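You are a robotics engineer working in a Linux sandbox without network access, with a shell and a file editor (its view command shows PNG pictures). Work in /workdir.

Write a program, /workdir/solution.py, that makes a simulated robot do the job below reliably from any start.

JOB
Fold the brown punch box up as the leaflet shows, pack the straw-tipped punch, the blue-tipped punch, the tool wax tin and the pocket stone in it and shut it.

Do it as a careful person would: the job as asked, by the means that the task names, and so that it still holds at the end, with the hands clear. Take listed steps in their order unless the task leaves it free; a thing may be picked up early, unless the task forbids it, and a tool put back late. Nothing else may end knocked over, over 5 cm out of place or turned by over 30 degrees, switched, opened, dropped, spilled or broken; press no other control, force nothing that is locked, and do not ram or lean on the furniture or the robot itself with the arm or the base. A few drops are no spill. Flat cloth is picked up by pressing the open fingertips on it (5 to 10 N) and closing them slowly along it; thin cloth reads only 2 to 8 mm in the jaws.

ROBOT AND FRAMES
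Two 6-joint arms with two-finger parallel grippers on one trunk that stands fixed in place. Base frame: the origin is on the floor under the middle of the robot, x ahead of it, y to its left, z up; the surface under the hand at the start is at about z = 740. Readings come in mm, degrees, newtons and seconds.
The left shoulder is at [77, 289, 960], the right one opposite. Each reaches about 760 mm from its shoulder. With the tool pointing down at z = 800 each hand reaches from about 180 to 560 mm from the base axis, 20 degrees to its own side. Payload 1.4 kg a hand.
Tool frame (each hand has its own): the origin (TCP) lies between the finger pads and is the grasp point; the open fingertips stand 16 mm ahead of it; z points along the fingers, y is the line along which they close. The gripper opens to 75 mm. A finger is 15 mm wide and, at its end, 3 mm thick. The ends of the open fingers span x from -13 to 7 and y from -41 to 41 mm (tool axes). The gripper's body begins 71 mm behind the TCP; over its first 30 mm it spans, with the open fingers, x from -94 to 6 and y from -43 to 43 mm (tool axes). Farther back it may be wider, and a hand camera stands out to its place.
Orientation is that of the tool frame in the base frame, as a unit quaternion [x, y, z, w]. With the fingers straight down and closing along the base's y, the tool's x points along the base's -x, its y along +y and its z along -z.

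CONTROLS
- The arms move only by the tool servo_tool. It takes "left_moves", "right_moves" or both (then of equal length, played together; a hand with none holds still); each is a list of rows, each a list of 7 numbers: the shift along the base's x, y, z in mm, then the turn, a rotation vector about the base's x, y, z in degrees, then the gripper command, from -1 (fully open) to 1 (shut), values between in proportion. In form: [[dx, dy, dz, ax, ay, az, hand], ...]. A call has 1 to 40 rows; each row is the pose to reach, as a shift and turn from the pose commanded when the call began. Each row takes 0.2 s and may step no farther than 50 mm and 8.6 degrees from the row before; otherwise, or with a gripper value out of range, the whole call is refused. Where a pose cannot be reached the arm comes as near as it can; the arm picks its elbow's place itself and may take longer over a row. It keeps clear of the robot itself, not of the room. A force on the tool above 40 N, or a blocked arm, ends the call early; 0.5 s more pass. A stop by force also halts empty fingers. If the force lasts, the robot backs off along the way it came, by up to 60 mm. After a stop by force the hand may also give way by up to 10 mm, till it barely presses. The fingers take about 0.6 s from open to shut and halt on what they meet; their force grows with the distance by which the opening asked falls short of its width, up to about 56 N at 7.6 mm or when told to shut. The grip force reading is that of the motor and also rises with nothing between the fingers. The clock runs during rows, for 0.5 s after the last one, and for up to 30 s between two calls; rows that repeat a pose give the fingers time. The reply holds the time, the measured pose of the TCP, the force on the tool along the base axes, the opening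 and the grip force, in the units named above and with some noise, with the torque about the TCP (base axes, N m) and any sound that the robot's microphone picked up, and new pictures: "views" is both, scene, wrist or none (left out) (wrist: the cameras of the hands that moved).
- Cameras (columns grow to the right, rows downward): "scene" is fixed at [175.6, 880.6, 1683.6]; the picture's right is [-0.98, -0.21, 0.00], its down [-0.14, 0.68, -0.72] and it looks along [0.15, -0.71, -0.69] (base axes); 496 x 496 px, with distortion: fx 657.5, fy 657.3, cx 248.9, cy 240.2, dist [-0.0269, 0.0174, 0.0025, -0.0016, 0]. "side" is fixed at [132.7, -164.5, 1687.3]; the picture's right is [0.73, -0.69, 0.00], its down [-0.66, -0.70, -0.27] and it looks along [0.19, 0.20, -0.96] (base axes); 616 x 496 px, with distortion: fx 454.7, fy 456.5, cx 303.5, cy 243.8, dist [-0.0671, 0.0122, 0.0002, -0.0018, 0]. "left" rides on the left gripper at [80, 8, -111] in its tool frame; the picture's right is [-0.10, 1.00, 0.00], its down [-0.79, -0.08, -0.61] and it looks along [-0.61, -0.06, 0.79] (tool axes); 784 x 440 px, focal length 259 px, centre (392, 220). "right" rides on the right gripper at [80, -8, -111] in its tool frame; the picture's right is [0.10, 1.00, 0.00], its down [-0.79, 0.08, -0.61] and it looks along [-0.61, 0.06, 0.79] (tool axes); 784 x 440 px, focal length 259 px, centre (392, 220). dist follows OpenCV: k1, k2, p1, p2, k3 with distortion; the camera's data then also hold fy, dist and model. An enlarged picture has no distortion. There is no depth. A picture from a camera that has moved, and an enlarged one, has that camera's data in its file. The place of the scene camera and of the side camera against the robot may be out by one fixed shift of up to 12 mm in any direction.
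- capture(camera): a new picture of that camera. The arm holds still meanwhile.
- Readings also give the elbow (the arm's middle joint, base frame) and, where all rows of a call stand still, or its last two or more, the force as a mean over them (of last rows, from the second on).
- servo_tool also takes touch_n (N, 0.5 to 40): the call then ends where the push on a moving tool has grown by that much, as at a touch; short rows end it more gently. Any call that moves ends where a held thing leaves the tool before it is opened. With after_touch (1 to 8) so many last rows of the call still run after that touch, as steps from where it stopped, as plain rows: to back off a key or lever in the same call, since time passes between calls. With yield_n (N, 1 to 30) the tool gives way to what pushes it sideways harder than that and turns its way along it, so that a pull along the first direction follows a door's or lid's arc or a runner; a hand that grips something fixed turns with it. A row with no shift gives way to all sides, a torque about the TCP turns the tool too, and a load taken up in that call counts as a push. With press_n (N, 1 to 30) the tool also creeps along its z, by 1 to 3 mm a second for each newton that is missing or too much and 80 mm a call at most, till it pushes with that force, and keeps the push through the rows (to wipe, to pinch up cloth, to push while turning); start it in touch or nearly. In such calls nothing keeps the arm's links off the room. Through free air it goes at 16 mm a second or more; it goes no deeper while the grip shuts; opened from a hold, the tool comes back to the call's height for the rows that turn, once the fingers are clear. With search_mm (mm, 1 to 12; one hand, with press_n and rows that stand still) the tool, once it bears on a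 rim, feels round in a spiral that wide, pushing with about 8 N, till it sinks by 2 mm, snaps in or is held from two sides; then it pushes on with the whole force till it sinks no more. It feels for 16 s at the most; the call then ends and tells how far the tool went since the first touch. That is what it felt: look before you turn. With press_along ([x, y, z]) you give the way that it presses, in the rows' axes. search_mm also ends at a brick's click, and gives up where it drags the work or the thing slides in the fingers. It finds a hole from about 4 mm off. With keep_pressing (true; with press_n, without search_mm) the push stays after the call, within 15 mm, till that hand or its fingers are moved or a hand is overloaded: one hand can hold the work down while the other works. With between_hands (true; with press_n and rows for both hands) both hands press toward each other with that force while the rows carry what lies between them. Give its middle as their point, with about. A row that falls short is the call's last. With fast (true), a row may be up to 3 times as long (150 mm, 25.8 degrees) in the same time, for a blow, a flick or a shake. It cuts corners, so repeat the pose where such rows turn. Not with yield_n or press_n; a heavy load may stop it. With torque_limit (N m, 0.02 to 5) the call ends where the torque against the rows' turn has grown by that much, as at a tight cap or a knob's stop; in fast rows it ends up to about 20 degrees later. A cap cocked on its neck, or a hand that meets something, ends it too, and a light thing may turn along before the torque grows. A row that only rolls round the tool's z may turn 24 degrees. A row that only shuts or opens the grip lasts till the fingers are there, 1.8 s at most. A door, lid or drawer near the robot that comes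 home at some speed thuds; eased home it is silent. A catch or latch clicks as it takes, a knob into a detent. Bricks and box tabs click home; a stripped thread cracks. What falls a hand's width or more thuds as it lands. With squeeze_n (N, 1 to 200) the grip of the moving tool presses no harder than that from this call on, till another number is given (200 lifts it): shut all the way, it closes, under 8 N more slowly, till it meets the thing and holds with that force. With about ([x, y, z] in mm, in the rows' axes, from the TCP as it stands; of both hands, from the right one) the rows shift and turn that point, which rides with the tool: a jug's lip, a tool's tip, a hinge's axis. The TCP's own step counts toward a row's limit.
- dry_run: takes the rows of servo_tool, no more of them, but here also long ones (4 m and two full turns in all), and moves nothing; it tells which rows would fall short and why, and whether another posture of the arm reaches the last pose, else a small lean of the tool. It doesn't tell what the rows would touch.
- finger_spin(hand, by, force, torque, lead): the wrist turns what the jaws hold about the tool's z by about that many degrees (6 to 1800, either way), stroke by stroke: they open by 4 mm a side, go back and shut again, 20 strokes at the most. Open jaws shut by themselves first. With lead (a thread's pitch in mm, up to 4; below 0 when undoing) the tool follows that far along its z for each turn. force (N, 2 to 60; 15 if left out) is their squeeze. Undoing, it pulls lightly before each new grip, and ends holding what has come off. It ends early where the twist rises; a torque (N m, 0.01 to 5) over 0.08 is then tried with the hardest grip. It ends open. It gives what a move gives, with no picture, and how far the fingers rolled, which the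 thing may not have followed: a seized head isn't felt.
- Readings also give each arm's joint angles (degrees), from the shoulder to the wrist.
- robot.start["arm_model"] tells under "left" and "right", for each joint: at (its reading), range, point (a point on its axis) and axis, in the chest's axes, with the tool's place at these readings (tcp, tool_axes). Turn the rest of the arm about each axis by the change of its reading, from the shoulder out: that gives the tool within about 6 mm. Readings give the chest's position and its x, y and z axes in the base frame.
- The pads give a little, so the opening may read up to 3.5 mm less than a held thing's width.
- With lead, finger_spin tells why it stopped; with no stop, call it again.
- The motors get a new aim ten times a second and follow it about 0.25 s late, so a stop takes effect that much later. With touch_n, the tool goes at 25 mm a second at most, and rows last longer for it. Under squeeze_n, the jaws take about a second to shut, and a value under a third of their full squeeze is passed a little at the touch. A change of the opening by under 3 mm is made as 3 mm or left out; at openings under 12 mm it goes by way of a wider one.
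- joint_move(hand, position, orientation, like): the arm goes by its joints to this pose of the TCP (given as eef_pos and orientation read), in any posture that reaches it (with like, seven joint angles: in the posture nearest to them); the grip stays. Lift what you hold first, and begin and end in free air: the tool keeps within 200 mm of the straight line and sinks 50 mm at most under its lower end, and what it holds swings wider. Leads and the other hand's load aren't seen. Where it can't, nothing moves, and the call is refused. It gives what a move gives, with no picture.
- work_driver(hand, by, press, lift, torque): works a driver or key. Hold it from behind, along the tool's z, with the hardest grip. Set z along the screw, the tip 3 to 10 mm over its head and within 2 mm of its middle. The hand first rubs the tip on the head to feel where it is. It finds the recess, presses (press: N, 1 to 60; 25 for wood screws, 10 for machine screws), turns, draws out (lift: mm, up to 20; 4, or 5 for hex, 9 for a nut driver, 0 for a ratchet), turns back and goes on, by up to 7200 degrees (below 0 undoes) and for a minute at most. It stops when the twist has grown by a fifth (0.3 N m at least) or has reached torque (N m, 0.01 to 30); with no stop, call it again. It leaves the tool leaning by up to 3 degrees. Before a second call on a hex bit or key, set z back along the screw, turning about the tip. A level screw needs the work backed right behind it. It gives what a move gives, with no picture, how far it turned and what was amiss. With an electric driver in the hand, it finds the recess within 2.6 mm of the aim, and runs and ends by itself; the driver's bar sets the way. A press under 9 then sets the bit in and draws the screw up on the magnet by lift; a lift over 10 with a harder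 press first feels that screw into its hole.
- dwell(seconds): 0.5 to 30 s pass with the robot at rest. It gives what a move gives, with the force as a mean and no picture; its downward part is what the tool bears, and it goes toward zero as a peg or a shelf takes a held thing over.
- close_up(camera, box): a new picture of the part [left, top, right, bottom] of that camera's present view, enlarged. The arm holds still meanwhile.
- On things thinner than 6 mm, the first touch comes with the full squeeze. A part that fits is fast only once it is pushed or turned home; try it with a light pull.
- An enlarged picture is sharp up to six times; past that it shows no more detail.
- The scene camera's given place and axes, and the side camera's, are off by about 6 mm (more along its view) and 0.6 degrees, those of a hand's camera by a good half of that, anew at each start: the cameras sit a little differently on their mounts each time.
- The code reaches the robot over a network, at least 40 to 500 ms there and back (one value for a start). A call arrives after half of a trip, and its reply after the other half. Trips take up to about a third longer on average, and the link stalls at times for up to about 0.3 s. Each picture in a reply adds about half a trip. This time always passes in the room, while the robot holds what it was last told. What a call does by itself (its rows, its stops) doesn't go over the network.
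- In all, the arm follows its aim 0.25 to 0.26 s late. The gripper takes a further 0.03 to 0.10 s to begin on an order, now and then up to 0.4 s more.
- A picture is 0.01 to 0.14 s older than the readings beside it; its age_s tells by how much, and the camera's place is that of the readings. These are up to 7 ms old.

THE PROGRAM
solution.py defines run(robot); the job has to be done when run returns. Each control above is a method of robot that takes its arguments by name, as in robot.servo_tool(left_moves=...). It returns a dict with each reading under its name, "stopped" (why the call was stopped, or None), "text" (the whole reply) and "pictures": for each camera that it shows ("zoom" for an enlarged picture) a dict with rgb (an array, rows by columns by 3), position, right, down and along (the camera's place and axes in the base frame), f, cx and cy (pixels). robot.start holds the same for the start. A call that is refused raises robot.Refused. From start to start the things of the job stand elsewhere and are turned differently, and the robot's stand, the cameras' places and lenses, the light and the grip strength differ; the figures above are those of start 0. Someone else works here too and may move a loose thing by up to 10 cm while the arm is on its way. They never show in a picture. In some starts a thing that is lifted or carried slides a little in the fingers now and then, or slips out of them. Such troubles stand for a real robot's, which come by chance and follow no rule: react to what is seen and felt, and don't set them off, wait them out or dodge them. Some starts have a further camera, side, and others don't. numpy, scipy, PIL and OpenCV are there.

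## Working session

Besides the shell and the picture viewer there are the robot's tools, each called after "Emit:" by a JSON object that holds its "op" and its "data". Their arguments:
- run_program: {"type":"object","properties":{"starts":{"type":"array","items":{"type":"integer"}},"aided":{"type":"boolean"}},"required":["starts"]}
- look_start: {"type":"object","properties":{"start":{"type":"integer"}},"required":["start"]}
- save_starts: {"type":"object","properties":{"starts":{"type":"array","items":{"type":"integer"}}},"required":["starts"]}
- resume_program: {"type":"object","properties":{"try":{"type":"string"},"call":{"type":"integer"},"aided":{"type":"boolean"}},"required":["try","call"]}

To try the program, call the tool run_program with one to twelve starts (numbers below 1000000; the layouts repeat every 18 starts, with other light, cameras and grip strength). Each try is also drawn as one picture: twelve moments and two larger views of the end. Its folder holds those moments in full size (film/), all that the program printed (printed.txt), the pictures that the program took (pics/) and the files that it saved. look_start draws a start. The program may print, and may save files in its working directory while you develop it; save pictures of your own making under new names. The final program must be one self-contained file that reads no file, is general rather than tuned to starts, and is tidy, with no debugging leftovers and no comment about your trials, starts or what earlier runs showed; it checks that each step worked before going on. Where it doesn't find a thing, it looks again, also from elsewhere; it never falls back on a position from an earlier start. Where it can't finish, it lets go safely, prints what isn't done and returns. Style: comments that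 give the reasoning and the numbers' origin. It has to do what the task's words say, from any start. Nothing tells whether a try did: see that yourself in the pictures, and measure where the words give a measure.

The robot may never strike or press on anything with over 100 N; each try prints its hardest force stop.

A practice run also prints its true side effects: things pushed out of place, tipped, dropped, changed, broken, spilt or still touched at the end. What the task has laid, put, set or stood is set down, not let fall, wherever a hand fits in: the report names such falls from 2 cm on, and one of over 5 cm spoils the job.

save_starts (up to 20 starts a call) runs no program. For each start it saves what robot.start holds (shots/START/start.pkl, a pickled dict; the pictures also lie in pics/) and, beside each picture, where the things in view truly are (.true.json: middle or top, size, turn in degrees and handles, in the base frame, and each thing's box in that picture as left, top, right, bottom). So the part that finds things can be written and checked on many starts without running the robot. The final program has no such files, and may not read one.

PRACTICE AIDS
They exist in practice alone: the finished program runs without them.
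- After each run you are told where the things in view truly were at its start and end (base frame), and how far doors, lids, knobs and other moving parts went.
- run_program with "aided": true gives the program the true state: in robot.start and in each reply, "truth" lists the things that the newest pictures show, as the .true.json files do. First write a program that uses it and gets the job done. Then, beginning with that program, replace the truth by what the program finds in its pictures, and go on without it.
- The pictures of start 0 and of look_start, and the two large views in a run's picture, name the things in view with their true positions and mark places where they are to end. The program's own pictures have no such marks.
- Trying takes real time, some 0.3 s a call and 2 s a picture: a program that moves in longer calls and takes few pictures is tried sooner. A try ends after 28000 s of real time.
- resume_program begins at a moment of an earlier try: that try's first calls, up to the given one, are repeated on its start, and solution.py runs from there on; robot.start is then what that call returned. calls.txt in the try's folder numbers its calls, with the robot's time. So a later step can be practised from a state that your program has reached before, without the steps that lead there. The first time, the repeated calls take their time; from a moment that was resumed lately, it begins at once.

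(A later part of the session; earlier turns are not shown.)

Emit:
{"op": "run_program", "data": {"starts": [56,1030,1001]}}

```text
start 56: the program ran to its end; ended at 1048 s after 558 calls; force stops 0; side effects: none; picture: runs/107_start56/film.png
truly, at the start (base frame, mm): brown punch box middle [408.0, -72.0, 741.0], turned -94.0 degrees; straw-tipped punch middle [448.0, 144.0, 749.0], turned -144.0 degrees; brown punch box inside top [409.0, -72.0, 743.0], turned -94.0 degrees; blue-tipped punch middle [622.0, 100.0, 748.0], turned 5.0 degrees; tool wax tin middle [414.0, -290.0, 749.0], turned -63.0 degrees; pocket stone middle [538.0, -364.0, 748.0], turned 60.0 degrees; brown punch box left front ear middle [325.0, 33.0, 741.0], turned to -0.0 degrees (shut 90.0, open 0.0); brown punch box left side middle [414.0, 27.0, 741.0], turned to -0.0 degrees (shut 90.0, open 0.0); brown punch box right front ear middle [312.0, -165.0, 741.0], turned to -0.0 degrees (shut 90.0, open 0.0); brown punch box front wall middle [321.0, -66.0, 741.0], turned to -0.0 degrees (shut 90.0, open 0.0); brown punch box wall top middle [295.0, -64.0, 741.0], turned to -0.0 degrees (shut 90.0, open 0.0); brown punch box inner wall middle [270.0, -62.0, 741.0], turned to -0.0 degrees (shut 90.0, open 0.0); brown punch box right side middle [401.0, -171.0, 741.0], turned to -0.0 degrees (shut 90.0, open 0.0); brown punch box left back ear middle [500.0, 21.0, 741.0], turned to 0.0 degrees (shut 90.0, open 0.0); brown punch box right back ear middle [487.0, -176.0, 741.0], turned to 0.0 degrees (shut 90.0, open 0.0); brown punch box back wall middle [494.0, -78.0, 741.0], turned to -0.0 degrees (shut 90.0, open 0.0)
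truly, at the end (base frame, mm): brown punch box middle [389.0, -50.0, 741.0], turned -1.0 degrees; straw-tipped punch middle [389.0, -4.0, 752.0], turned 179.0 degrees; brown punch box inside top [389.0, -48.0, 743.0], turned -1.0 degrees; blue-tipped punch middle [395.0, -31.0, 751.0], turned 170.0 degrees; tool wax tin middle [350.0, -68.0, 752.0], turned -4.0 degrees; pocket stone middle [412.0, -80.0, 751.0], turned 178.0 degrees; brown punch box wall top middle [388.0, -111.0, 787.0], turned to 82.5 degrees (shut 90.0, open 0.0); brown punch box front wall middle [388.0, -114.0, 764.0], turned to 89.4 degrees (shut 90.0, open 0.0); brown punch box inner wall middle [388.0, -107.0, 765.0], turned to 96.6 degrees (shut 90.0, open 0.0); brown punch box lid flap middle [388.0, -102.0, 762.0], turned to 83.7 degrees (shut 90.0, open 0.0); brown punch box right front ear middle [436.0, -112.0, 764.0], turned to 89.6 degrees (shut 90.0, open 0.0); brown punch box left front ear middle [340.0, -109.0, 764.0], turned to 89.6 degrees (shut 90.0, open 0.0); brown punch box back wall middle [391.0, 15.0, 764.0], turned to 87.4 degrees (shut 90.0, open 0.0); brown punch box lid middle [390.0, -43.0, 783.0], turned to 95.8 degrees (shut 90.0, open 0.0); brown punch box left back ear middle [340.0, 13.0, 764.0], turned to 89.4 degrees (shut 90.0, open 0.0); brown punch box right side middle [466.0, -52.0, 764.0], turned to 90.5 degrees (shut 90.0, open 0.0)
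truly, parts that move: brown punch box left front ear turns from 90 (shut) to 0 (open) degrees: -0 at the start, -68.9 to 145.1 on the way, 89.6 at the end; brown punch box left side turns from 90 (shut) to 0 (open) degrees: -0 at the start, -0 to 157.9 on the way, 90.5 at the end; brown punch box right front ear turns from 90 (shut) to 0 (open) degrees: -0 at the start, -69.8 to 145 on the way, 89.6 at the end; brown punch box front wall turns from 90 (shut) to 0 (open) degrees: -0 at the start, -0 to 90.7 on the way, 89.4 at the end; brown punch box wall top turns from 90 (shut) to 0 (open) degrees: -0 at the start, -0 to 98.3 on the way, 82.5 at the end; brown punch box inner wall turns from 90 (shut) to 0 (open) degrees: -0 at the start, -0 to 110.4 on the way, 96.6 at the end; brown punch box right side turns from 90 (shut) to 0 (open) degrees: -0 at the start, -0 to 158.1 on the way, 90.5 at the end; brown punch box left back ear turns from 90 (shut) to 0 (open) degrees: 0 at the start, -68.8 to 170.9 on the way, 89.4 at the end
The box is folded, packed and shut.

start 1030: the program ran to its end; ended at 1365 s after 632 calls; force stops 0; side effects: none; picture: runs/107_start1030/film.png
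truly, at the start (base frame, mm): brown punch box middle [325.0, -29.0, 741.0], turned -80.0 degrees; straw-tipped punch middle [389.0, 232.0, 749.0], turned 106.0 degrees; brown punch box inside top [327.0, -28.0, 743.0], turned -80.0 degrees; blue-tipped punch middle [245.0, 157.0, 748.0], turned -164.0 degrees; tool wax tin middle [327.0, -215.0, 749.0], turned -27.0 degrees; pocket stone middle [427.0, -262.0, 748.0], turned -49.0 degrees; brown punch box left side middle [308.0, 69.0, 741.0], turned to -0.0 degrees (shut 90.0, open 0.0); brown punch box left back ear middle [393.0, 84.0, 741.0], turned to 0.0 degrees (shut 90.0, open 0.0); brown punch box right side middle [342.0, -126.0, 741.0], turned to -0.0 degrees (shut 90.0, open 0.0); brown punch box left front ear middle [220.0, 54.0, 741.0], turned to -0.0 degrees (shut 90.0, open 0.0); brown punch box right back ear middle [427.0, -111.0, 741.0], turned to 0.0 degrees (shut 90.0, open 0.0); brown punch box right front ear middle [254.0, -141.0, 741.0], turned to -0.0 degrees (shut 90.0, open 0.0); brown punch box left lid wing middle [478.0, 88.0, 741.0], turned to 0.0 degrees (shut 90.0, open 0.0); brown punch box back wall middle [411.0, -14.0, 741.0], turned to -0.0 degrees (shut 90.0, open 0.0); brown punch box front wall middle [239.0, -43.0, 741.0], turned to -0.0 degrees (shut 90.0, open 0.0); brown punch box right lid wing middle [509.0, -87.0, 741.0], turned to 0.0 degrees (shut 90.0, open 0.0)
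truly, at the end (base frame, mm): brown punch box middle [393.0, -55.0, 741.0], turned -2.0 degrees; straw-tipped punch middle [389.0, -6.0, 752.0], turned 176.0 degrees; brown punch box inside top [393.0, -53.0, 743.0], turned -2.0 degrees; blue-tipped punch middle [390.0, -32.0, 751.0], turned 167.0 degrees; tool wax tin middle [355.0, -73.0, 752.0], turned 33.0 degrees; pocket stone middle [416.0, -85.0, 751.0], turned -2.0 degrees; brown punch box wall top middle [391.0, -116.0, 787.0], turned to 83.1 degrees (shut 90.0, open 0.0); brown punch box front wall middle [391.0, -119.0, 764.0], turned to 89.4 degrees (shut 90.0, open 0.0); brown punch box inner wall middle [391.0, -112.0, 765.0], turned to 95.9 degrees (shut 90.0, open 0.0); brown punch box lid flap middle [391.0, -108.0, 762.0], turned to 83.7 degrees (shut 90.0, open 0.0); brown punch box right front ear middle [439.0, -118.0, 764.0], turned to 89.6 degrees (shut 90.0, open 0.0); brown punch box left front ear middle [343.0, -114.0, 764.0], turned to 89.6 degrees (shut 90.0, open 0.0); brown punch box back wall middle [396.0, 10.0, 764.0], turned to 87.4 degrees (shut 90.0, open 0.0); brown punch box lid middle [394.0, -48.0, 783.0], turned to 95.8 degrees (shut 90.0, open 0.0); brown punch box left back ear middle [345.0, 8.0, 764.0], turned to 89.4 degrees (shut 90.0, open 0.0); brown punch box right back ear middle [447.0, 4.0, 764.0], turned to 89.4 degrees (shut 90.0, open 0.0)
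truly, parts that move: brown punch box left side turns from 90 (shut) to 0 (open) degrees: -0 at the start, -0 to 149.5 on the way, 90 at the end; brown punch box left back ear turns from 90 (shut) to 0 (open) degrees: 0 at the start, -39.7 to 159.9 on the way, 89.4 at the end; brown punch box right side turns from 90 (shut) to 0 (open) degrees: -0 at the start, -0 to 159.5 on the way, 90 at the end; brown punch box left front ear turns from 90 (shut) to 0 (open) degrees: -0 at the start, -39.8 to 143.1 on the way, 89.6 at the end; brown punch box right back ear turns from 90 (shut) to 0 (open) degrees: 0 at the start, -74.4 to 156 on the way, 89.4 at the end; brown punch box right front ear turns from 90 (shut) to 0 (open) degrees: -0 at the start, -74.4 to 145.4 on the way, 89.6 at the end; brown punch box left lid wing turns from 90 (shut) to 0 (open) degrees: 0 at the start, -0.5 to 156.5 on the way, 87.8 at the end; brown punch box back wall turns from 90 (shut) to 0 (open) degrees: -0 at the start, -1.2 to 90.7 on the way, 87.4 at the end
The box is folded, packed and shut.

start 1001: the program ran to its end; ended at 1099 s after 618 calls; force stops 0; side effects: none; picture: runs/107_start1001/film.png
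truly, at the start (base frame, mm): brown punch box middle [456.0, -25.0, 741.0], turned -90.0 degrees; straw-tipped punch middle [485.0, 240.0, 749.0], turned -76.0 degrees; brown punch box inside top [458.0, -25.0, 743.0], turned -90.0 degrees; blue-tipped punch middle [365.0, 311.0, 748.0], turned 20.0 degrees; tool wax tin middle [508.0, -299.0, 749.0], turned -25.0 degrees; pocket stone middle [603.0, -172.0, 748.0], turned 55.0 degrees; brown punch box left front ear middle [367.0, 75.0, 741.0], turned to -0.0 degrees (shut 90.0, open 0.0); brown punch box left side middle [457.0, 75.0, 741.0], turned to -0.0 degrees (shut 90.0, open 0.0); brown punch box right front ear middle [366.0, -123.0, 741.0], turned to -0.0 degrees (shut 90.0, open 0.0); brown punch box inner wall middle [318.0, -24.0, 741.0], turned to 0.0 degrees (shut 90.0, open 0.0); brown punch box wall top middle [343.0, -24.0, 741.0], turned to -0.0 degrees (shut 90.0, open 0.0); brown punch box front wall middle [369.0, -24.0, 741.0], turned to -0.0 degrees (shut 90.0, open 0.0); brown punch box left back ear middle [543.0, 74.0, 741.0], turned to 0.0 degrees (shut 90.0, open 0.0); brown punch box right side middle [455.0, -124.0, 741.0], turned to -0.0 degrees (shut 90.0, open 0.0); brown punch box back wall middle [543.0, -25.0, 741.0], turned to -0.0 degrees (shut 90.0, open 0.0); brown punch box right back ear middle [542.0, -124.0, 741.0], turned to 0.0 degrees (shut 90.0, open 0.0)
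truly, at the end (base frame, mm): brown punch box middle [384.0, -54.0, 741.0], turned -3.0 degrees; straw-tipped punch middle [387.0, -5.0, 752.0], turned -4.0 degrees; brown punch box inside top [384.0, -52.0, 743.0], turned -3.0 degrees; blue-tipped punch middle [383.0, -32.0, 751.0], turned -12.0 degrees; tool wax tin middle [343.0, -71.0, 752.0], turned 34.0 degrees; pocket stone middle [407.0, -84.0, 751.0], turned -3.0 degrees; brown punch box wall top middle [381.0, -115.0, 787.0], turned to 82.5 degrees (shut 90.0, open 0.0); brown punch box front wall middle [380.0, -118.0, 764.0], turned to 89.4 degrees (shut 90.0, open 0.0); brown punch box inner wall middle [381.0, -111.0, 765.0], turned to 96.5 degrees (shut 90.0, open 0.0); brown punch box lid flap middle [381.0, -106.0, 762.0], turned to 83.7 degrees (shut 90.0, open 0.0); brown punch box left front ear middle [333.0, -112.0, 764.0], turned to 89.6 degrees (shut 90.0, open 0.0); brown punch box back wall middle [387.0, 11.0, 764.0], turned to 87.4 degrees (shut 90.0, open 0.0); brown punch box lid middle [384.0, -47.0, 783.0], turned to 95.8 degrees (shut 90.0, open 0.0); brown punch box left back ear middle [336.0, 10.0, 764.0], turned to 89.4 degrees (shut 90.0, open 0.0); brown punch box right side middle [460.0, -57.0, 764.0], turned to 89.9 degrees (shut 90.0, open 0.0); brown punch box right lid wing middle [457.0, -52.0, 766.0], turned to 87.7 degrees (shut 90.0, open 0.0)
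truly, parts that move: brown punch box left front ear turns from 90 (shut) to 0 (open) degrees: -0 at the start, -72 to 146.8 on the way, 89.6 at the end; brown punch box left side turns from 90 (shut) to 0 (open) degrees: -0 at the start, -0 to 158.8 on the way, 89.9 at the end; brown punch box right front ear turns from 90 (shut) to 0 (open) degrees: -0 at the start, -74.3 to 146.4 on the way, 89.6 at the end; brown punch box inner wall turns from 90 (shut) to 0 (open) degrees: 0 at the start, 0 to 110.7 on the way, 96.5 at the end; brown punch box wall top turns from 90 (shut) to 0 (open) degrees: -0 at the start, -0 to 98.1 on the way, 82.5 at the end; brown punch box front wall turns from 90 (shut) to 0 (open) degrees: -0 at the start, -0.4 to 90.6 on the way, 89.4 at the end; brown punch box left back ear turns from 90 (shut) to 0 (open) degrees: 0 at the start, -71.9 to 166.1 on the way, 89.4 at the end; brown punch box right side turns from 90 (shut) to 0 (open) degrees: -0 at the start, -0 to 159.5 on the way, 89.9 at the end
The box is folded, packed and shut.
```

```bash
cd /workdir && cp solution.py dev/cand_104.py && sed -n 420,900p solution.py
```

```text
        values = lookup(hue, px, np.nan)
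        scores = np.nan_to_num(values[:, 0] - values[:, 1] - 0.2).sum(1)
        if scores.max() > best[0]:
            best = (scores.max(), Box(centres[scores.argmax()], wrap(yaw), box.angles))
    return best[1]


def edge_misses(view, box, panels, radius, pivot):
    """How far (px) each edge in the picture lies from the model's, how far that can be trusted,
    and how it changes with the camera's place (6), the box's (3) and each crease's angle."""
    edges = Edges(view, box, panels)
    offsets = np.arange(-radius, radius + 0.1, 0.5)
    strength, _ = edges.evidence(offsets)
    ranked = np.tanh(strength / 1.5) * (1 - 0.25 * (offsets / radius) ** 2)
    peak, rows = ranked.argmax(1), np.arange(len(strength))
    inner = np.clip(peak, 1, len(offsets) - 2)
    a, b, c = (strength[rows, inner + i] for i in (-1, 0, 1))
    miss = offsets[inner] + 0.5 * np.clip(0.5 * (a - c) / np.minimum(a - 2 * b + c, -1e-6), -1, 1)
    trust = np.clip(2 * b - 0.8, 0, 1) * (peak == inner) * np.where(edges.band, 1, 0.6)
    pull = np.stack([((view.project(edges.place + e * 0.1) - edges.px) * edges.normal).sum(1) * 10
                     for e in np.eye(3)], 1)

    def twist(about):
        return np.radians(np.cross(edges.place - about, pull))

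    columns = [-pull, -twist(pivot), pull[:, :2], twist(box.centre)[:, 2:]]
    for k, name in enumerate(NAMES[1:], 1):
        crease, into = box.crease(name)
        axis = np.cross(into, box.inward(PANELS[name][0]))
        columns.append((twist(crease) @ axis * CARRIES[edges.panel, k])[:, None])
    return miss, trust, np.hstack(columns)


def fit_box(views, box, camera_play, box_play, angle_play, panels=NAMES, radii=(9, 6, 4, 3, 2, 2)):
    """Draws the model's edges onto the pictures', by moving the cameras, the box and the creases,
    each held back by its play (one standard deviation; mm and degrees). Returns the box and the
    information that the edges give about the cameras' places and then the box's numbers."""
    shared = 6 * len(views)
    plays = np.r_[np.tile(np.repeat(camera_play, 3), len(views)), box_play[0], box_play,
                  [angle_play.get(name, 0) for name in NAMES[1:]]]
    prior = np.diag(1 / np.maximum(plays, 1e-3) ** 2)
    total, pivot = np.zeros(len(plays)), box.centre
    for radius in radii:
        miss, trust, slopes = zip(*(edge_misses(view, box, panels, radius, pivot) for view in views))
        miss, trust = np.concatenate(miss), np.concatenate(trust)
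        J = np.hstack([block_diag(*(s[:, :6] for s in slopes)), np.vstack(slopes)[:, 6:]])
        step = np.zeros(len(plays))
        for scale in np.geomspace(radius, max(0.8, radius / 4), 6):
            # Neighbouring points share their errors, hence the low weight for each.
            weight = trust / (1 + ((miss - J @ step) / scale) ** 2) ** 2 / (1.5 * scale ** 2)
            information = J.T @ (J * weight[:, None])
            step = np.linalg.solve(information + prior, J.T @ (weight * miss) - prior @ total)
        total += step
        for view, change in zip(views, step[:shared].reshape(-1, 6)):
            view.nudge(change, pivot)
        x, y, yaw, *bends = step[shared:]
        angles = {name: box.angles[name] + bend for name, bend in zip(NAMES[1:], bends) if name in angle_play}
        box = Box(box.centre + vec(x, y), wrap(box.yaw + yaw), {**box.angles, **angles})
    return box, information


def agreement(views, box, panels=NAMES):
    """How many edge points the pictures bear out, and their share of those in sight."""
    support = np.concatenate([Edges(view, box, panels).support() for view in views])
    return (support > 0).sum(), (support > 0).sum() / max(1, (support != 0).sum())


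def scan_creases(views, box, scans):
    """The box with each crease of `scans` at the angle in its range that the pictures bear out
    best. A panel carries those beyond it, so a wrong angle further out can mislead the scan. It
    therefore starts from what is expected, from the low ends, and from a coarse scan of the first
    two creases together."""
    def rating(trial, names):
        panels = [panel for panel in NAMES if set(names) & set(lineage(panel))]
        return sum(np.maximum(Edges(view, trial, panels).support(), -0.3).sum() for view in views)

    def best(start, names, step):
        grid = product(*(np.arange(scans[name][0], scans[name][1] + 1, step) for name in names))
        return max((start.bent(dict(zip(names, angles))) for angles in grid), key=partial(rating, names=names))

    results = []
    for trial in (box, box.bent({name: low for name, (low, _) in scans.items()}), best(box, list(scans)[:2], 5)):
        for name in scans:
            trial = best(trial, [name], 2.5)
        results.append(trial)
    return max(results, key=partial(rating, names=scans))


def locate_box(views, box, scans, reach=0):
    """Measures the box, starting from its last known state. `scans` gives the range of each crease
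    that has just been worked. With `reach` it is first searched for that far around."""
    steady = [name for name in NAMES if not set(lineage(name)) & set(scans)]
    give = {name: 1.5 * len(views) for name in NAMES[1:] if box.angles[name] not in (0, LOCKED.get(name))}
    if reach:
        guesses = [search_box(view, box, steady, reach, 6, np.arange(-45, 46, 5)) for view in views]
        guesses = [fit_box(views, guess, (0, 0), (10, 4), {}, steady, (9, 6, 4))[0] for guess in guesses]
        box = max(guesses, key=lambda guess: agreement(views, guess, steady)[0])
    box = fit_box(views, box, (0.7, 0.15), (8, 3), give, steady, (9, 6, 4, 3))[0]
    box = scan_creases(views, box, scans) if scans else box
    return fit_box(views, box, (0.7, 0.15), (3, 1), {**give, **dict.fromkeys(scans, 3)}, radii=(4, 3, 2, 2))[0]


# ----------------------------------------------------------------------------------------------
# The arms. Their joints are soft springs, so a wanted force is asked for by aiming past the
# contact, and the lag that friction causes is added to each joint's aim in advance.
# ----------------------------------------------------------------------------------------------
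TIP = vec(0.5, 0, 16)                                    # the fingertips' middle, tool frame
JOINTS = [0, 1, 3, 4, 5, 6]                              # the third of the seven listed is rigid
STIFFNESS = np.array([80, 80, 80, 10, 10, 10.0])         # N m a radian, from pressing on the table
FRICTION = np.array([0.13, 0.31, 0.2, 0.32, 0.23, 0.2])  # degrees of lag, from moves in free air
GIVE = np.array([0.05, 0.05, 0.1, 0.55, 0.35, 0.5])      # degrees a N m, unseen by the readings
FULL_OPENING = 75.0
# What the calibration finds for each arm: six joint offsets, the shoulder's shift and tilt, and
# the hand camera's shift and turn. The trunk bows forward by a degree under the arms.
USUAL_ERRORS = np.r_[np.zeros(9), 0, -1, 0, np.zeros(6)]
ERROR_SPREAD = np.r_[0.8, 0.8, 0.8, 2.5, 2.5, 2.5, 6, 4, 3, 0.4, 0.5, 0.4, 3, 3, 3, 0.35, 0.35, 0.35]


class Aim:
    """A waypoint: fingertip, tool axes, opening and the force to exert. None keeps a value."""

    def __init__(self, tip=None, axes=None, opening=None, force=None):
        self.tip, self.axes, self.opening, self.force = tip, axes, opening, force

    def after(self, earlier):
        return Aim(*(old if new is None else new for new, old in zip(vars(self).values(), vars(earlier).values())))


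class Chain:
    """An arm's joint axes and its tool at the joint angles `zero`."""

    def __init__(self, zero, points, axes, tcp, tool):
        self.zero, self.points, self.axes, self.tcp, self.tool = zero, points, axes, tcp, tool

    def moved(self, shift, tilt):
        R, shoulder = turn(tilt), self.points[0]
        return Chain(self.zero, (self.points - shoulder) @ R.T + shoulder + shift, self.axes @ R.T,
                     R @ (self.tcp - shoulder) + shoulder + shift, R @ self.tool)

    def at(self, q):
        """TCP, tool axes, Jacobian (mm and radians a radian) and joint places at these angles."""
        R, t, axes, points = np.eye(3), ZERO, [], []
        for axis, point, angle in zip(self.axes, self.points, q - self.zero):
            axes.append(R @ axis)
            points.append(R @ point + t)
            step = turn(axis * angle)
            t, R = t + R @ (point - step @ point), R @ step
        tcp, axes, points = R @ self.tcp + t, np.array(axes), np.array(points)
        return tcp, R @ self.tool, np.vstack([np.cross(axes, tcp - points).T, axes.T]), points

    def solve(self, tcp, R, q):
        """Joint angles near q for this pose, and whether they reach it."""
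        weights = np.repeat([1.0, 200.0], 3)
        for _ in range(15):
            here, axes, J, _ = self.at(q)
            miss = np.r_[tcp - here, np.radians(turn_of(R @ axes.T))] * weights
            if abs(miss).max() < 0.05:
                break
            J = J * weights[:, None]
            step = np.linalg.solve(J.T @ J + 30 * np.eye(6), J.T @ miss)
            q = q + np.degrees(step) * min(1, 0.5 / abs(step).max())
            q[2] = max(q[2], 12)  # the elbow must not flip over
        return q, np.linalg.norm(miss) < 1

    def weight_torques(self, q):
        """N m at each joint from the arm's own weight, with rough masses for its links."""
        tcp, R, J, p = self.at(q)
        centres = np.array([p[0], (p[1] + p[2]) / 2, (p[2] + p[3]) / 2, p[4], p[5], tcp + R @ vec(-42, 0, -95)])
        moments = ((centres - p[:, None]) * np.triu([0, 1.5, 1.0, 0.5, 0.4, 0.6])[..., None]).sum(1)
        return (np.cross(moments, -9.81e-3 * UP) * J[3:].T).sum(1)


class Arm:
    """`told` is the arm as the robot reckons it, `real` as the calibration finds it."""

    def __init__(self, hand, start):
        model = start["arm_model"][hand]
        chest = np.array(start["chest position"]) - TABLE_TOP
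        self.hand = hand
        self.limits = np.array(model["range"])[JOINTS].T
        self.told = Chain(np.array(model["at"])[JOINTS], np.array(model["point"])[JOINTS] + chest,
                          unit(np.array(model["axis"])[JOINTS]), np.array(model["tcp"]) + chest,
                          Rotation.from_matrix(np.array(model["tool_axes"]).T).as_matrix())
        self.sliding = np.zeros(6)
        self.correct(USUAL_ERRORS)
        self.read(start)
        self.commanded, self.asked = self.joints, self.opening
        camera = View(start["pictures"][hand])
        tcp, R = self.told.at(self.joints)[:2]
        self.mount = R.T @ (camera.place - tcp), R.T @ camera.axes
        self.anchor()

    def correct(self, errors):
        self.errors = errors
        self.real = self.told.moved(errors[6:9], errors[9:12])

    def misreading(self, q):
        """True minus read joint angles in free air."""
        return self.errors[:6] + GIVE * self.told.weight_torques(q)

    def read(self, reply):
        R = Rotation.from_quat(reply[self.hand + "_orientation"]).as_matrix()
        self.listed_joints = reply[self.hand + "_joint angles"]
        tcp = np.array(reply[self.hand + "_eef_pos"]) - TABLE_TOP
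        self.joints = self.told.solve(tcp, R, np.array(self.listed_joints)[JOINTS])[0]
        self.opening = reply[self.hand + "_opening"]

    @property
    def load(self):
        """N m that the joints exert on whatever holds the hand back from its aim."""
        return STIFFNESS * np.radians(self.commanded - self.trim - FRICTION * self.sliding - self.joints)

    @property
    def force(self):
        """The force that the fingertips exert. The wrist's joints have the least friction and tell the most."""
        _, R, J, _ = self.real.at(self.true_joints)
        doubt = STIFFNESS * np.radians(FRICTION)
        levers = (J[:3].T + np.cross(J[3:].T, R @ TIP)) / 1000
        return np.linalg.lstsq(levers / doubt[:, None], self.load / doubt, rcond=None)[0]

    @property
    def true_joints(self):
        return self.joints + self.misreading(self.joints) - GIVE * self.load

    @property
    def pose(self):
        tcp, R = self.real.at(self.true_joints)[:2]
        return tcp + R @ TIP, R

    @property
    def tip(self):
        return self.pose[0]

    def camera(self, q):
        """The hand camera's true place and axes at these true joint angles."""
        tcp, R = self.real.at(q)[:2]
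        return tcp + R @ (self.mount[0] + self.errors[12:15]), R @ turn(self.errors[15:]) @ self.mount[1]

    def anchor(self):
        """In free air: what the joints now lack of their command is sag, to be made up for from here on."""
        self.trim = np.clip(self.commanded - FRICTION * self.sliding - self.joints, -3, 3)
        self.planned = self.true_joints
        self.aim = Aim(*self.pose, self.asked, ZERO)

    def azimuth(self, p):
        """The heading of p from the arm's upright first axis. The wrist rolls 118 to each side of it."""
        return heading(p - self.real.points[0])

    def rough_posture(self, tip, yaw):
        """A half stretched arm, turned toward the tip, with the hand pointing down at this yaw."""
        azimuth = self.azimuth(tip)
        return np.array([azimuth * self.told.axes[0, 2], 50, 90, 50, 90, wrap(yaw - azimuth) * np.sign(self.told.axes[5, 2])])

    def posture(self, tip, R, seed):
        """True joint angles for a fingertip pose, or None. A nearly straight elbow and a wrist at
        its stop (87 degrees) both give false forces, so there the hand leans toward the shoulder
        as little as will do. The roll may fall a few degrees short."""
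        for _ in range(40):
            q, reached = self.real.solve(tip - R @ TIP, R, seed)
            # The robot keeps the read angles within range, and the stops keep the true ones.
            low, high = np.sort([q, q - self.misreading(q)], 0)
            lacking = max(0.15 * (38 - low[2]), 0.4 * (high[3] - 84)) if reached else 3
            if lacking < 0:
                beyond = np.maximum(high - self.limits[1] + 3, 0) + np.minimum(low - self.limits[0] - 3, 0)
                return None if beyond[:5].any() or abs(beyond[5]) > 10 else q - beyond
            R = turn(np.cross(bearing(self.azimuth(tip)), UP) * (lacking + 0.15)) @ R
        return None

    def command(self, q, force):
        """The joint angles to ask for so that the arm comes to q and pushes with this force."""
        _, R, J, _ = self.real.at(q)
        torques = J.T @ np.r_[force, np.cross(R @ TIP, force)] / 1000
        return q - self.misreading(q) + np.degrees(torques / STIFFNESS) + GIVE * torques + self.trim


class Rig:
    """Both arms and the cameras."""

    def __init__(self, robot):
        self.robot = robot
        self.arms = {hand: Arm(hand, robot.start) for hand in HANDS}
        self.table_colours = {name: View(p).table for name, p in robot.start["pictures"].items()}
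        self.fixed_cameras = [name for name in self.table_colours if name not in HANDS]
        self.clicks = 0

    def call(self, control, **arguments):
        try:
            reply = getattr(self.robot, control)(**arguments)
        except self.robot.Refused as refusal:
            raise Trouble(f"{control} was refused: {refusal}") from None
        if "left_eef_pos" in reply:
            for arm in self.arms.values():
                arm.read(reply)
        self.clicks += sum(line.count("click") for line in reply["text"].splitlines() if line.startswith("heard"))
        return reply

    def relative_rows(self, hand, commands):
        """The robot's rows for these joint commands and openings."""
        arm = self.arms[hand]
        origin, axes = arm.told.at(arm.commanded)[:2]
        return [np.r_[tcp - origin, turn_of(R @ axes.T), np.clip(1 - 2 * command[6] / FULL_OPENING, -1, 1)].tolist()
                for command in commands for tcp, R in [arm.told.at(command[:6])[:2]]]

    def split(self, steps):
        """A row may step 50 mm and 8.6 degrees, so longer steps are cut up."""
        before, rows = {hand: np.r_[self.arms[hand].commanded, self.arms[hand].asked] for hand in steps[0]}, []
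        for step in steps:
            poses = [(self.arms[hand].told.at(before[hand][:6]), self.arms[hand].told.at(step[hand][:6])) for hand in step]
            size = max(max(np.linalg.norm(b[0] - a[0]) / 45, np.linalg.norm(turn_of(b[1] @ a[1].T)) / 8) for a, b in poses)
            rows += [{hand: before[hand] + (step[hand] - before[hand]) * s for hand in step}
                     for s in np.linspace(0, 1, int(size) + 2)[1:]]
            before = step
        return rows

    def send(self, steps, **options):
        """Plays steps, each of which gives joint commands and an opening for the moving hands."""
        while steps:
            steps = self.split(steps)
            part = steps[:40]
            moves = {hand + "_moves": self.relative_rows(hand, [step[hand] for step in part]) for hand in part[0]}
            reply = self.call("servo_tool", **moves, **options)
            for hand, command in part[-1].items():
                self.arms[hand].commanded, self.arms[hand].asked = command[:6], command[6]
            slip = re.search(r"row (\d+).*left the tool", reply["stopped"] or "")
            shortfall = max(map(float, re.findall(r"short by ([\d.]+) mm", reply["text"])), default=0)
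            # After any stop the robot counts from where both hands have got to.
            if slip:
                # Card that shifts between the fingers passes for a slip, so the move goes on.
                held = {hand: np.r_[arm.commanded, arm.asked] for hand, arm in self.arms.items()}
                steps = [{**held, **step} for step in steps[int(slip[1]):] or steps[-1:]]
                for arm in self.arms.values():
                    arm.commanded = arm.joints
            elif reply["stopped"] or shortfall > 6:
                for hand in HANDS:
                    self.take_stock(hand)
                raise Trouble(reply["stopped"] or "a pose was out of reach")
            else:
                steps = steps[40:]

    def take_stock(self, hand):
        """Rows count from the robot's last aim, which a stop leaves up to 10 mm in doubt. A joint
        move to where the hand already is sets that aim anew."""
        arm = self.arms[hand]
        arm.commanded, arm.sliding = arm.joints, np.zeros(6)
        tcp, R = arm.told.at(arm.joints)[:2]
        with suppress(Trouble):
            self.call("joint_move", hand=hand, position=(tcp + TABLE_TOP).tolist(),
                      orientation=Rotation.from_matrix(R).as_quat().tolist(), like=arm.listed_joints)
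        arm.anchor()

    def plan(self, paths, pace):
        """Rows of (joint command, opening) for each hand, and the state that they end in."""
        rows = {hand: [] for hand in paths}
        state = {hand: (self.arms[hand].aim, self.arms[hand].planned, self.arms[hand].sliding) for hand in paths}
        for i in range(max(map(len, paths.values()))):
            legs = {hand: (state[hand][0], path[min(i, len(path) - 1)].after(state[hand][0]))
                    for hand, path in paths.items()}
            count = int(np.ceil(max(max(np.linalg.norm(b.tip - a.tip) / pace,
                                        np.linalg.norm(turn_of(b.axes @ a.axes.T)) / 7,
                                        np.linalg.norm(b.force - a.force) / 2.5,
                                        abs(b.opening - a.opening) / 25, 1) for a, b in legs.values())))
            for hand, (a, b) in legs.items():
                arm, (_, q, sliding) = self.arms[hand], state[hand]
                for s in np.arange(1, count + 1) / count:
                    R = turn(turn_of(b.axes @ a.axes.T) * s) @ a.axes
                    previous, q = q, arm.posture(a.tip + (b.tip - a.tip) * s, R, q)
                    if q is None:
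                        raise Trouble(f"the {hand} hand cannot reach {b.tip.round()}")
                    sliding = np.clip(sliding + (q - previous) / 0.15, -1, 1)
                    command = arm.command(q, a.force + (b.force - a.force) * s) + FRICTION * sliding
                    rows[hand].append(np.r_[command, a.opening + (b.opening - a.opening) * s])
                state[hand] = b, q, sliding
        return rows, state

    def move(self, paths, pace=30, hold=1):
        """Moves the hands together through their waypoints, at `pace` mm a row."""
        rows, state = self.plan(paths, pace)
        steps = [dict(zip(rows, commands)) for commands in zip(*rows.values())]
        self.send(steps + steps[-1:] * hold)
        for hand in paths:
            self.arms[hand].aim, self.arms[hand].planned, self.arms[hand].sliding = state[hand]

    def go(self, hand, *path, **options):
        self.move({hand: path}, **options)

    def travel(self, goals, height):
        """Takes the hands to their goals by way of `height`, and settles them there."""
        paths = {}
        for hand, goal in goals.items():
            arm = self.arms[hand]
            here, goal = arm.aim, goal.after(arm.aim)
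            up, above = (at_height(aim.tip, max(aim.tip[2], height)) for aim in (here, goal))
            if np.linalg.norm((goal.tip - here.tip)[:2]) < 20 and np.linalg.norm(turn_of(goal.axes @ here.axes.T)) < 20:
                up = above = (here.tip + goal.tip) / 2
            middle, roll = (up + above) / 2, turn_of(goal.axes @ here.axes.T)
            # The short way round can lead through the wrist's stop; the way by its middle cannot.
            halfway = turn(roll / 2) @ here.axes if np.linalg.norm(roll) < 110 else attitude(arm.azimuth(middle))
            # The arm trails its aim and would cut the corner, so it waits a row before it goes down.
            paths[hand] = [Aim(up, force=ZERO), Aim(middle, halfway), Aim(above, goal.axes, goal.opening), Aim(), goal]
        self.move(paths, pace=35)
        self.settle(*goals)

    def settle(self, *hands):
        """In free air: closes the gap between where the fingertips are and where they should be."""
        wanted = {hand: self.arms[hand].aim for hand in hands}
        for attempt in range(3):
            for hand in hands:
                self.arms[hand].anchor()
                if attempt == 0 and abs(self.arms[hand].trim).max() > 2:
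                    self.take_stock(hand)
            if attempt == 2 or all(np.linalg.norm(wanted[h].tip - self.arms[h].tip) < 1.5 for h in hands):
                break
            self.move({hand: [wanted[hand]] for hand in hands})

    def jaws(self, hand, opening, squeeze=200, rows=4):
        """Works the fingers alone: on card, closing them during a move can pass for a slip."""
        arm = self.arms[hand]
        arm.asked = arm.aim.opening = opening
        self.send([{hand: np.r_[arm.commanded, opening]}] * rows, squeeze_n=squeeze)
        return arm.opening

    def view(self, camera):
        view = View(self.call("capture", camera=camera)["pictures"][camera], self.table_colours[camera])
        if camera in HANDS:
            view.place, view.axes = self.arms[camera].camera(self.arms[camera].true_joints)
        return view


# ----------------------------------------------------------------------------------------------
# Calibration. The readings are centimetres off at the fingertips, and the folds need 2 mm. The
# flat blank is a target of known shape: each picture of it tells where the hand camera truly is.
# ----------------------------------------------------------------------------------------------
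class Sighting:
    """One picture of the flat blank from a hand camera, and that camera's place against the blank."""

    def __init__(self, arm, view):
        self.arm, self.view, self.joints = arm, view, arm.joints
        self.good = False

    @property
    def true_joints(self):
        return self.joints + self.arm.misreading(self.joints)

    def measure(self, blank, reach):
        self.view.place, self.view.axes = self.arm.camera(self.true_joints)
        if reach:
            blank = search_box(self.view, blank, NAMES, reach, 6, np.arange(-9, 10, 3))
        fit_box([self.view], blank, (12, 4) if reach else (3, 1), (0, 0), {})
        information = fit_box([self.view], blank, (12, 4), (0, 0), {}, radii=(3, 2, 2))[1]
        count, share = agreement([self.view], blank)
        self.good = count > 80 and share > 0.62
        R = turn(UP * blank.yaw)
        self.place, self.axes = (self.view.place - blank.centre) @ R, R.T @ self.view.axes
        self.covariance = np.linalg.inv(information[:6, :6] + 1e-4 * np.eye(6))

    def mismatch(self, blank):
        """Seen minus reckoned pose of the TCP, its covariance, and its slopes against the arm's
        errors and the blank's place."""
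        q, R_blank = self.true_joints, turn(UP * blank.yaw)
        tcp, R, J, points = self.arm.real.at(q)
        place, axes = self.arm.camera(q)
        twist = R_blank @ self.axes @ axes.T
        miss = np.r_[blank.centre + R_blank @ self.place + twist @ (tcp - place) - tcp, turn_of(twist)]

        def about(point):
            return np.block([[np.eye(3), np.radians(crossing(point - tcp))], [np.zeros((3, 3)), np.eye(3)]])

        arm_slopes = np.hstack([np.vstack([np.radians(J[:3]), J[3:]]), about(points[0]), about(place) @ block_diag(R, R)])
        lever = about(blank.centre)
        covariance = lever @ self.covariance @ lever.T + np.diag(np.repeat([0.7, 0.15], 3) ** 2)
        return miss, covariance, arm_slopes, -lever[:, [0, 1, 5]]


def fit_arms(arms, sightings, blank):
    """Fits both arms' errors and the blank's place to the sightings. Returns the blank and the
    sightings that agree with the fit."""
    usual, sightings = np.tile(USUAL_ERRORS, 2), [s for s in sightings if s.good]
    prior = np.r_[np.tile(ERROR_SPREAD, 2) ** -2, 1e-6, 1e-6, 1e-6]
    for tolerance in (1e4, 300, 50, 15, 15):
        normal, agreeing = np.diag(prior), []
        gradient = prior * np.r_[usual - np.concatenate([arms[hand].errors for hand in HANDS]), ZERO]
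```

Emit:
{"op": "run_program", "data": {"starts": [66,67,68,69,70,71,72,73,74,75,76,77]}}

```text
start 66: the program ran to its end; ended at 1179 s after 586 calls; force stops 0; side effects: none; picture: runs/108_start66/film.png
truly, at the start (base frame, mm): brown punch box middle [435.0, 44.0, 741.0], turned -120.0 degrees; straw-tipped punch middle [377.0, 244.0, 749.0], turned -98.0 degrees; brown punch box inside top [437.0, 44.0, 743.0], turned -120.0 degrees; blue-tipped punch middle [513.0, 215.0, 748.0], turned -127.0 degrees; tool wax tin middle [560.0, -234.0, 749.0], turned -25.0 degrees; pocket stone middle [476.0, -237.0, 748.0], turned 93.0 degrees; brown punch box left front ear middle [408.0, 175.0, 741.0], turned to -0.0 degrees (shut 90.0, open 0.0); brown punch box inner wall middle [316.0, 114.0, 741.0], turned to 0.0 degrees (shut 90.0, open 0.0); brown punch box wall top middle [338.0, 101.0, 741.0], turned to -0.0 degrees (shut 90.0, open 0.0); brown punch box front wall middle [360.0, 88.0, 741.0], turned to -0.0 degrees (shut 90.0, open 0.0); brown punch box left side middle [485.0, 130.0, 741.0], turned to -0.0 degrees (shut 90.0, open 0.0); brown punch box right front ear middle [308.0, 4.0, 741.0], turned to -0.0 degrees (shut 90.0, open 0.0); brown punch box right side middle [386.0, -41.0, 741.0], turned to -0.0 degrees (shut 90.0, open 0.0); brown punch box left back ear middle [560.0, 87.0, 741.0], turned to 0.0 degrees (shut 90.0, open 0.0); brown punch box back wall middle [510.0, 1.0, 741.0], turned to -0.0 degrees (shut 90.0, open 0.0); brown punch box right back ear middle [460.0, -84.0, 741.0], turned to 0.0 degrees (shut 90.0, open 0.0)
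truly, at the end (base frame, mm): brown punch box middle [392.0, -50.0, 741.0], turned 0.0 degrees; straw-tipped punch middle [390.0, -1.0, 752.0], turned 179.0 degrees; brown punch box inside top [392.0, -48.0, 743.0], turned 0.0 degrees; blue-tipped punch middle [396.0, -27.0, 751.0], turned -15.0 degrees; tool wax tin middle [355.0, -68.0, 752.0], turned 35.0 degrees; pocket stone middle [416.0, -76.0, 751.0], turned 179.0 degrees; brown punch box wall top middle [392.0, -111.0, 787.0], turned to 82.2 degrees (shut 90.0, open 0.0); brown punch box front wall middle [392.0, -114.0, 764.0], turned to 89.4 degrees (shut 90.0, open 0.0); brown punch box inner wall middle [392.0, -107.0, 765.0], turned to 96.8 degrees (shut 90.0, open 0.0); brown punch box lid flap middle [392.0, -102.0, 765.0], turned to 85.1 degrees (shut 90.0, open 0.0); brown punch box right front ear middle [440.0, -111.0, 764.0], turned to 89.6 degrees (shut 90.0, open 0.0); brown punch box left front ear middle [344.0, -110.0, 764.0], turned to 89.6 degrees (shut 90.0, open 0.0); brown punch box back wall middle [393.0, 16.0, 764.0], turned to 87.3 degrees (shut 90.0, open 0.0); brown punch box lid middle [392.0, -43.0, 785.0], turned to 94.5 degrees (shut 90.0, open 0.0); brown punch box right back ear middle [444.0, 11.0, 764.0], turned to 89.4 degrees (shut 90.0, open 0.0); brown punch box left back ear middle [341.0, 12.0, 764.0], turned to 89.4 degrees (shut 90.0, open 0.0)
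truly, parts that move: brown punch box left front ear turns from 90 (shut) to 0 (open) degrees: -0 at the start, -73.3 to 148.5 on the way, 89.6 at the end; brown punch box inner wall turns from 90 (shut) to 0 (open) degrees: 0 at the start, 0 to 110.6 on the way, 96.8 at the end; brown punch box wall top turns from 90 (shut) to 0 (open) degrees: -0 at the start, -0 to 98.3 on the way, 82.2 at the end; brown punch box front wall turns from 90 (shut) to 0 (open) degrees: -0 at the start, -0 to 90.6 on the way, 89.4 at the end; brown punch box left side turns from 90 (shut) to 0 (open) degrees: -0 at the start, -0 to 159.1 on the way, 89.4 at the end; brown punch box right front ear turns from 90 (shut) to 0 (open) degrees: -0 at the start, -70.7 to 145.5 on the way, 89.6 at the end; brown punch box right side turns from 90 (shut) to 0 (open) degrees: -0 at the start, -0 to 158.4 on the way, 89.4 at the end; brown punch box left back ear turns from 90 (shut) to 0 (open) degrees: 0 at the start, -73.2 to 163.5 on the way, 89.4 at the end
The box is folded, packed and shut.

start 67: the program ran to its end; ended at 1071 s after 589 calls; force stops 0; side effects: none; picture: runs/108_start67/film.png
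truly, at the start (base frame, mm): brown punch box middle [360.0, -50.0, 741.0], turned -93.0 degrees; straw-tipped punch middle [471.0, 128.0, 749.0], turned -31.0 degrees; brown punch box inside top [361.0, -50.0, 743.0], turned -93.0 degrees; blue-tipped punch middle [395.0, 243.0, 748.0], turned -146.0 degrees; tool wax tin middle [406.0, -231.0, 749.0], turned -53.0 degrees; pocket stone middle [499.0, -212.0, 748.0], turned -100.0 degrees; folded blue t-shirt middle [490.0, 508.0, 769.0], turned -89.0 degrees; brown punch box right front ear middle [265.0, -144.0, 741.0], turned to -0.0 degrees (shut 90.0, open 0.0); brown punch box right side middle [354.0, -149.0, 741.0], turned to -0.0 degrees (shut 90.0, open 0.0); folded blue t-shirt middle [486.0, 498.0, 749.0], turned -91.0 degrees; brown punch box front wall middle [273.0, -45.0, 741.0], turned to -0.0 degrees (shut 90.0, open 0.0); brown punch box wall top middle [247.0, -44.0, 741.0], turned to -0.0 degrees (shut 90.0, open 0.0); brown punch box inner wall middle [222.0, -42.0, 741.0], turned to -0.0 degrees (shut 90.0, open 0.0); brown punch box right back ear middle [440.0, -154.0, 741.0], turned to 0.0 degrees (shut 90.0, open 0.0); brown punch box back wall middle [446.0, -55.0, 741.0], turned to -0.0 degrees (shut 90.0, open 0.0); brown punch box left front ear middle [276.0, 54.0, 741.0], turned to -0.0 degrees (shut 90.0, open 0.0)
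truly, at the end (base frame, mm): brown punch box middle [387.0, -48.0, 741.0], turned -2.0 degrees; straw-tipped punch middle [392.0, 1.0, 752.0], turned 0.0 degrees; brown punch box inside top [387.0, -47.0, 743.0], turned -2.0 degrees; blue-tipped punch middle [390.0, -25.0, 751.0], turned 169.0 degrees; tool wax tin middle [349.0, -66.0, 752.0], turned 5.0 degrees; pocket stone middle [410.0, -80.0, 751.0], turned -1.0 degrees; brown punch box wall top middle [386.0, -109.0, 787.0], turned to 82.9 degrees (shut 90.0, open 0.0); brown punch box front wall middle [386.0, -113.0, 764.0], turned to 89.4 degrees (shut 90.0, open 0.0); brown punch box inner wall middle [386.0, -106.0, 765.0], turned to 96.1 degrees (shut 90.0, open 0.0); brown punch box lid flap middle [386.0, -101.0, 762.0], turned to 83.7 degrees (shut 90.0, open 0.0); brown punch box right front ear middle [433.0, -111.0, 764.0], turned to 89.6 degrees (shut 90.0, open 0.0); brown punch box left front ear middle [338.0, -108.0, 764.0], turned to 89.6 degrees (shut 90.0, open 0.0); brown punch box back wall middle [389.0, 17.0, 764.0], turned to 87.4 degrees (shut 90.0, open 0.0); brown punch box lid middle [388.0, -41.0, 783.0], turned to 95.8 degrees (shut 90.0, open 0.0); brown punch box left back ear middle [338.0, 14.0, 764.0], turned to 89.4 degrees (shut 90.0, open 0.0); brown punch box right back ear middle [440.0, 11.0, 764.0], turned to 89.4 degrees (shut 90.0, open 0.0)
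truly, parts that move: brown punch box right front ear turns from 90 (shut) to 0 (open) degrees: -0 at the start, -73.9 to 145.6 on the way, 89.6 at the end; brown punch box right side turns from 90 (shut) to 0 (open) degrees: -0 at the start, -0 to 159.3 on the way, 90.5 at the end; brown punch box front wall turns from 90 (shut) to 0 (open) degrees: -0 at the start, -0 to 90.7 on the way, 89.4 at the end; brown punch box wall top turns from 90 (shut) to 0 (open) degrees: -0 at the start, -0 to 98.4 on the way, 82.9 at the end; brown punch box inner wall turns from 90 (shut) to 0 (open) degrees: -0 at the start, -0 to 111.1 on the way, 96.1 at the end; brown punch box right back ear turns from 90 (shut) to 0 (open) degrees: 0 at the start, -73.8 to 160.3 on the way, 89.4 at the end; brown punch box back wall turns from 90 (shut) to 0 (open) degrees: -0 at the start, -0.8 to 90.9 on the way, 87.4 at the end; brown punch box left front ear turns from 90 (shut) to 0 (open) degrees: -0 at the start, -71.1 to 146.2 on the way, 89.6 at the end
The box is folded, packed and shut.

start 68: the program ran to its end; ended at 1145 s after 625 calls; force stops 0; side effects: none; picture: runs/108_start68/film.png
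truly, at the start (base frame, mm): brown punch box middle [348.0, -24.0, 741.0], turned -81.0 degrees; straw-tipped punch middle [258.0, 225.0, 749.0], turned -104.0 degrees; brown punch box inside top [349.0, -24.0, 743.0], turned -81.0 degrees; blue-tipped punch middle [464.0, 286.0, 748.0], turned -177.0 degrees; tool wax tin middle [366.0, -336.0, 749.0], turned -104.0 degrees; pocket stone middle [438.0, -200.0, 748.0], turned -123.0 degrees; brown punch box right side middle [363.0, -122.0, 741.0], turned to -0.0 degrees (shut 90.0, open 0.0); brown punch box right front ear middle [275.0, -136.0, 741.0], turned to -0.0 degrees (shut 90.0, open 0.0); brown punch box front wall middle [262.0, -37.0, 741.0], turned to -0.0 degrees (shut 90.0, open 0.0); brown punch box wall top middle [236.0, -41.0, 741.0], turned to -0.0 degrees (shut 90.0, open 0.0); brown punch box right back ear middle [448.0, -108.0, 741.0], turned to 0.0 degrees (shut 90.0, open 0.0); brown punch box inner wall middle [211.0, -45.0, 741.0], turned to 0.0 degrees (shut 90.0, open 0.0); brown punch box back wall middle [433.0, -10.0, 741.0], turned to -0.0 degrees (shut 90.0, open 0.0); brown punch box left front ear middle [244.0, 60.0, 741.0], turned to -0.0 degrees (shut 90.0, open 0.0); brown punch box left side middle [332.0, 74.0, 741.0], turned to -0.0 degrees (shut 90.0, open 0.0); brown punch box right lid wing middle [530.0, -85.0, 741.0], turned to 0.0 degrees (shut 90.0, open 0.0)
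truly, at the end (base frame, mm): brown punch box middle [397.0, -48.0, 741.0], turned 0.0 degrees; straw-tipped punch middle [400.0, -3.0, 752.0], turned 0.0 degrees; brown punch box inside top [397.0, -46.0, 743.0], turned 0.0 degrees; tool wax tin middle [359.0, -68.0, 752.0], turned -46.0 degrees; pocket stone middle [424.0, -78.0, 751.0], turned 0.0 degrees; brown punch box wall top middle [397.0, -109.0, 787.0], turned to 83.0 degrees (shut 90.0, open 0.0); brown punch box front wall middle [397.0, -112.0, 764.0], turned to 89.4 degrees (shut 90.0, open 0.0); brown punch box inner wall middle [397.0, -105.0, 765.0], turned to 96.0 degrees (shut 90.0, open 0.0); brown punch box lid flap middle [397.0, -101.0, 764.0], turned to 84.7 degrees (shut 90.0, open 0.0); brown punch box right front ear middle [445.0, -109.0, 764.0], turned to 89.6 degrees (shut 90.0, open 0.0); brown punch box left front ear middle [349.0, -109.0, 764.0], turned to 89.6 degrees (shut 90.0, open 0.0); brown punch box back wall middle [397.0, 17.0, 764.0], turned to 87.3 degrees (shut 90.0, open 0.0); brown punch box lid middle [397.0, -41.0, 784.0], turned to 94.9 degrees (shut 90.0, open 0.0); brown punch box left back ear middle [346.0, 13.0, 764.0], turned to 89.4 degrees (shut 90.0, open 0.0); brown punch box right lid wing middle [469.0, -43.0, 767.0], turned to 88.8 degrees (shut 90.0, open 0.0); brown punch box right side middle [473.0, -48.0, 764.0], turned to 90.2 degrees (shut 90.0, open 0.0)
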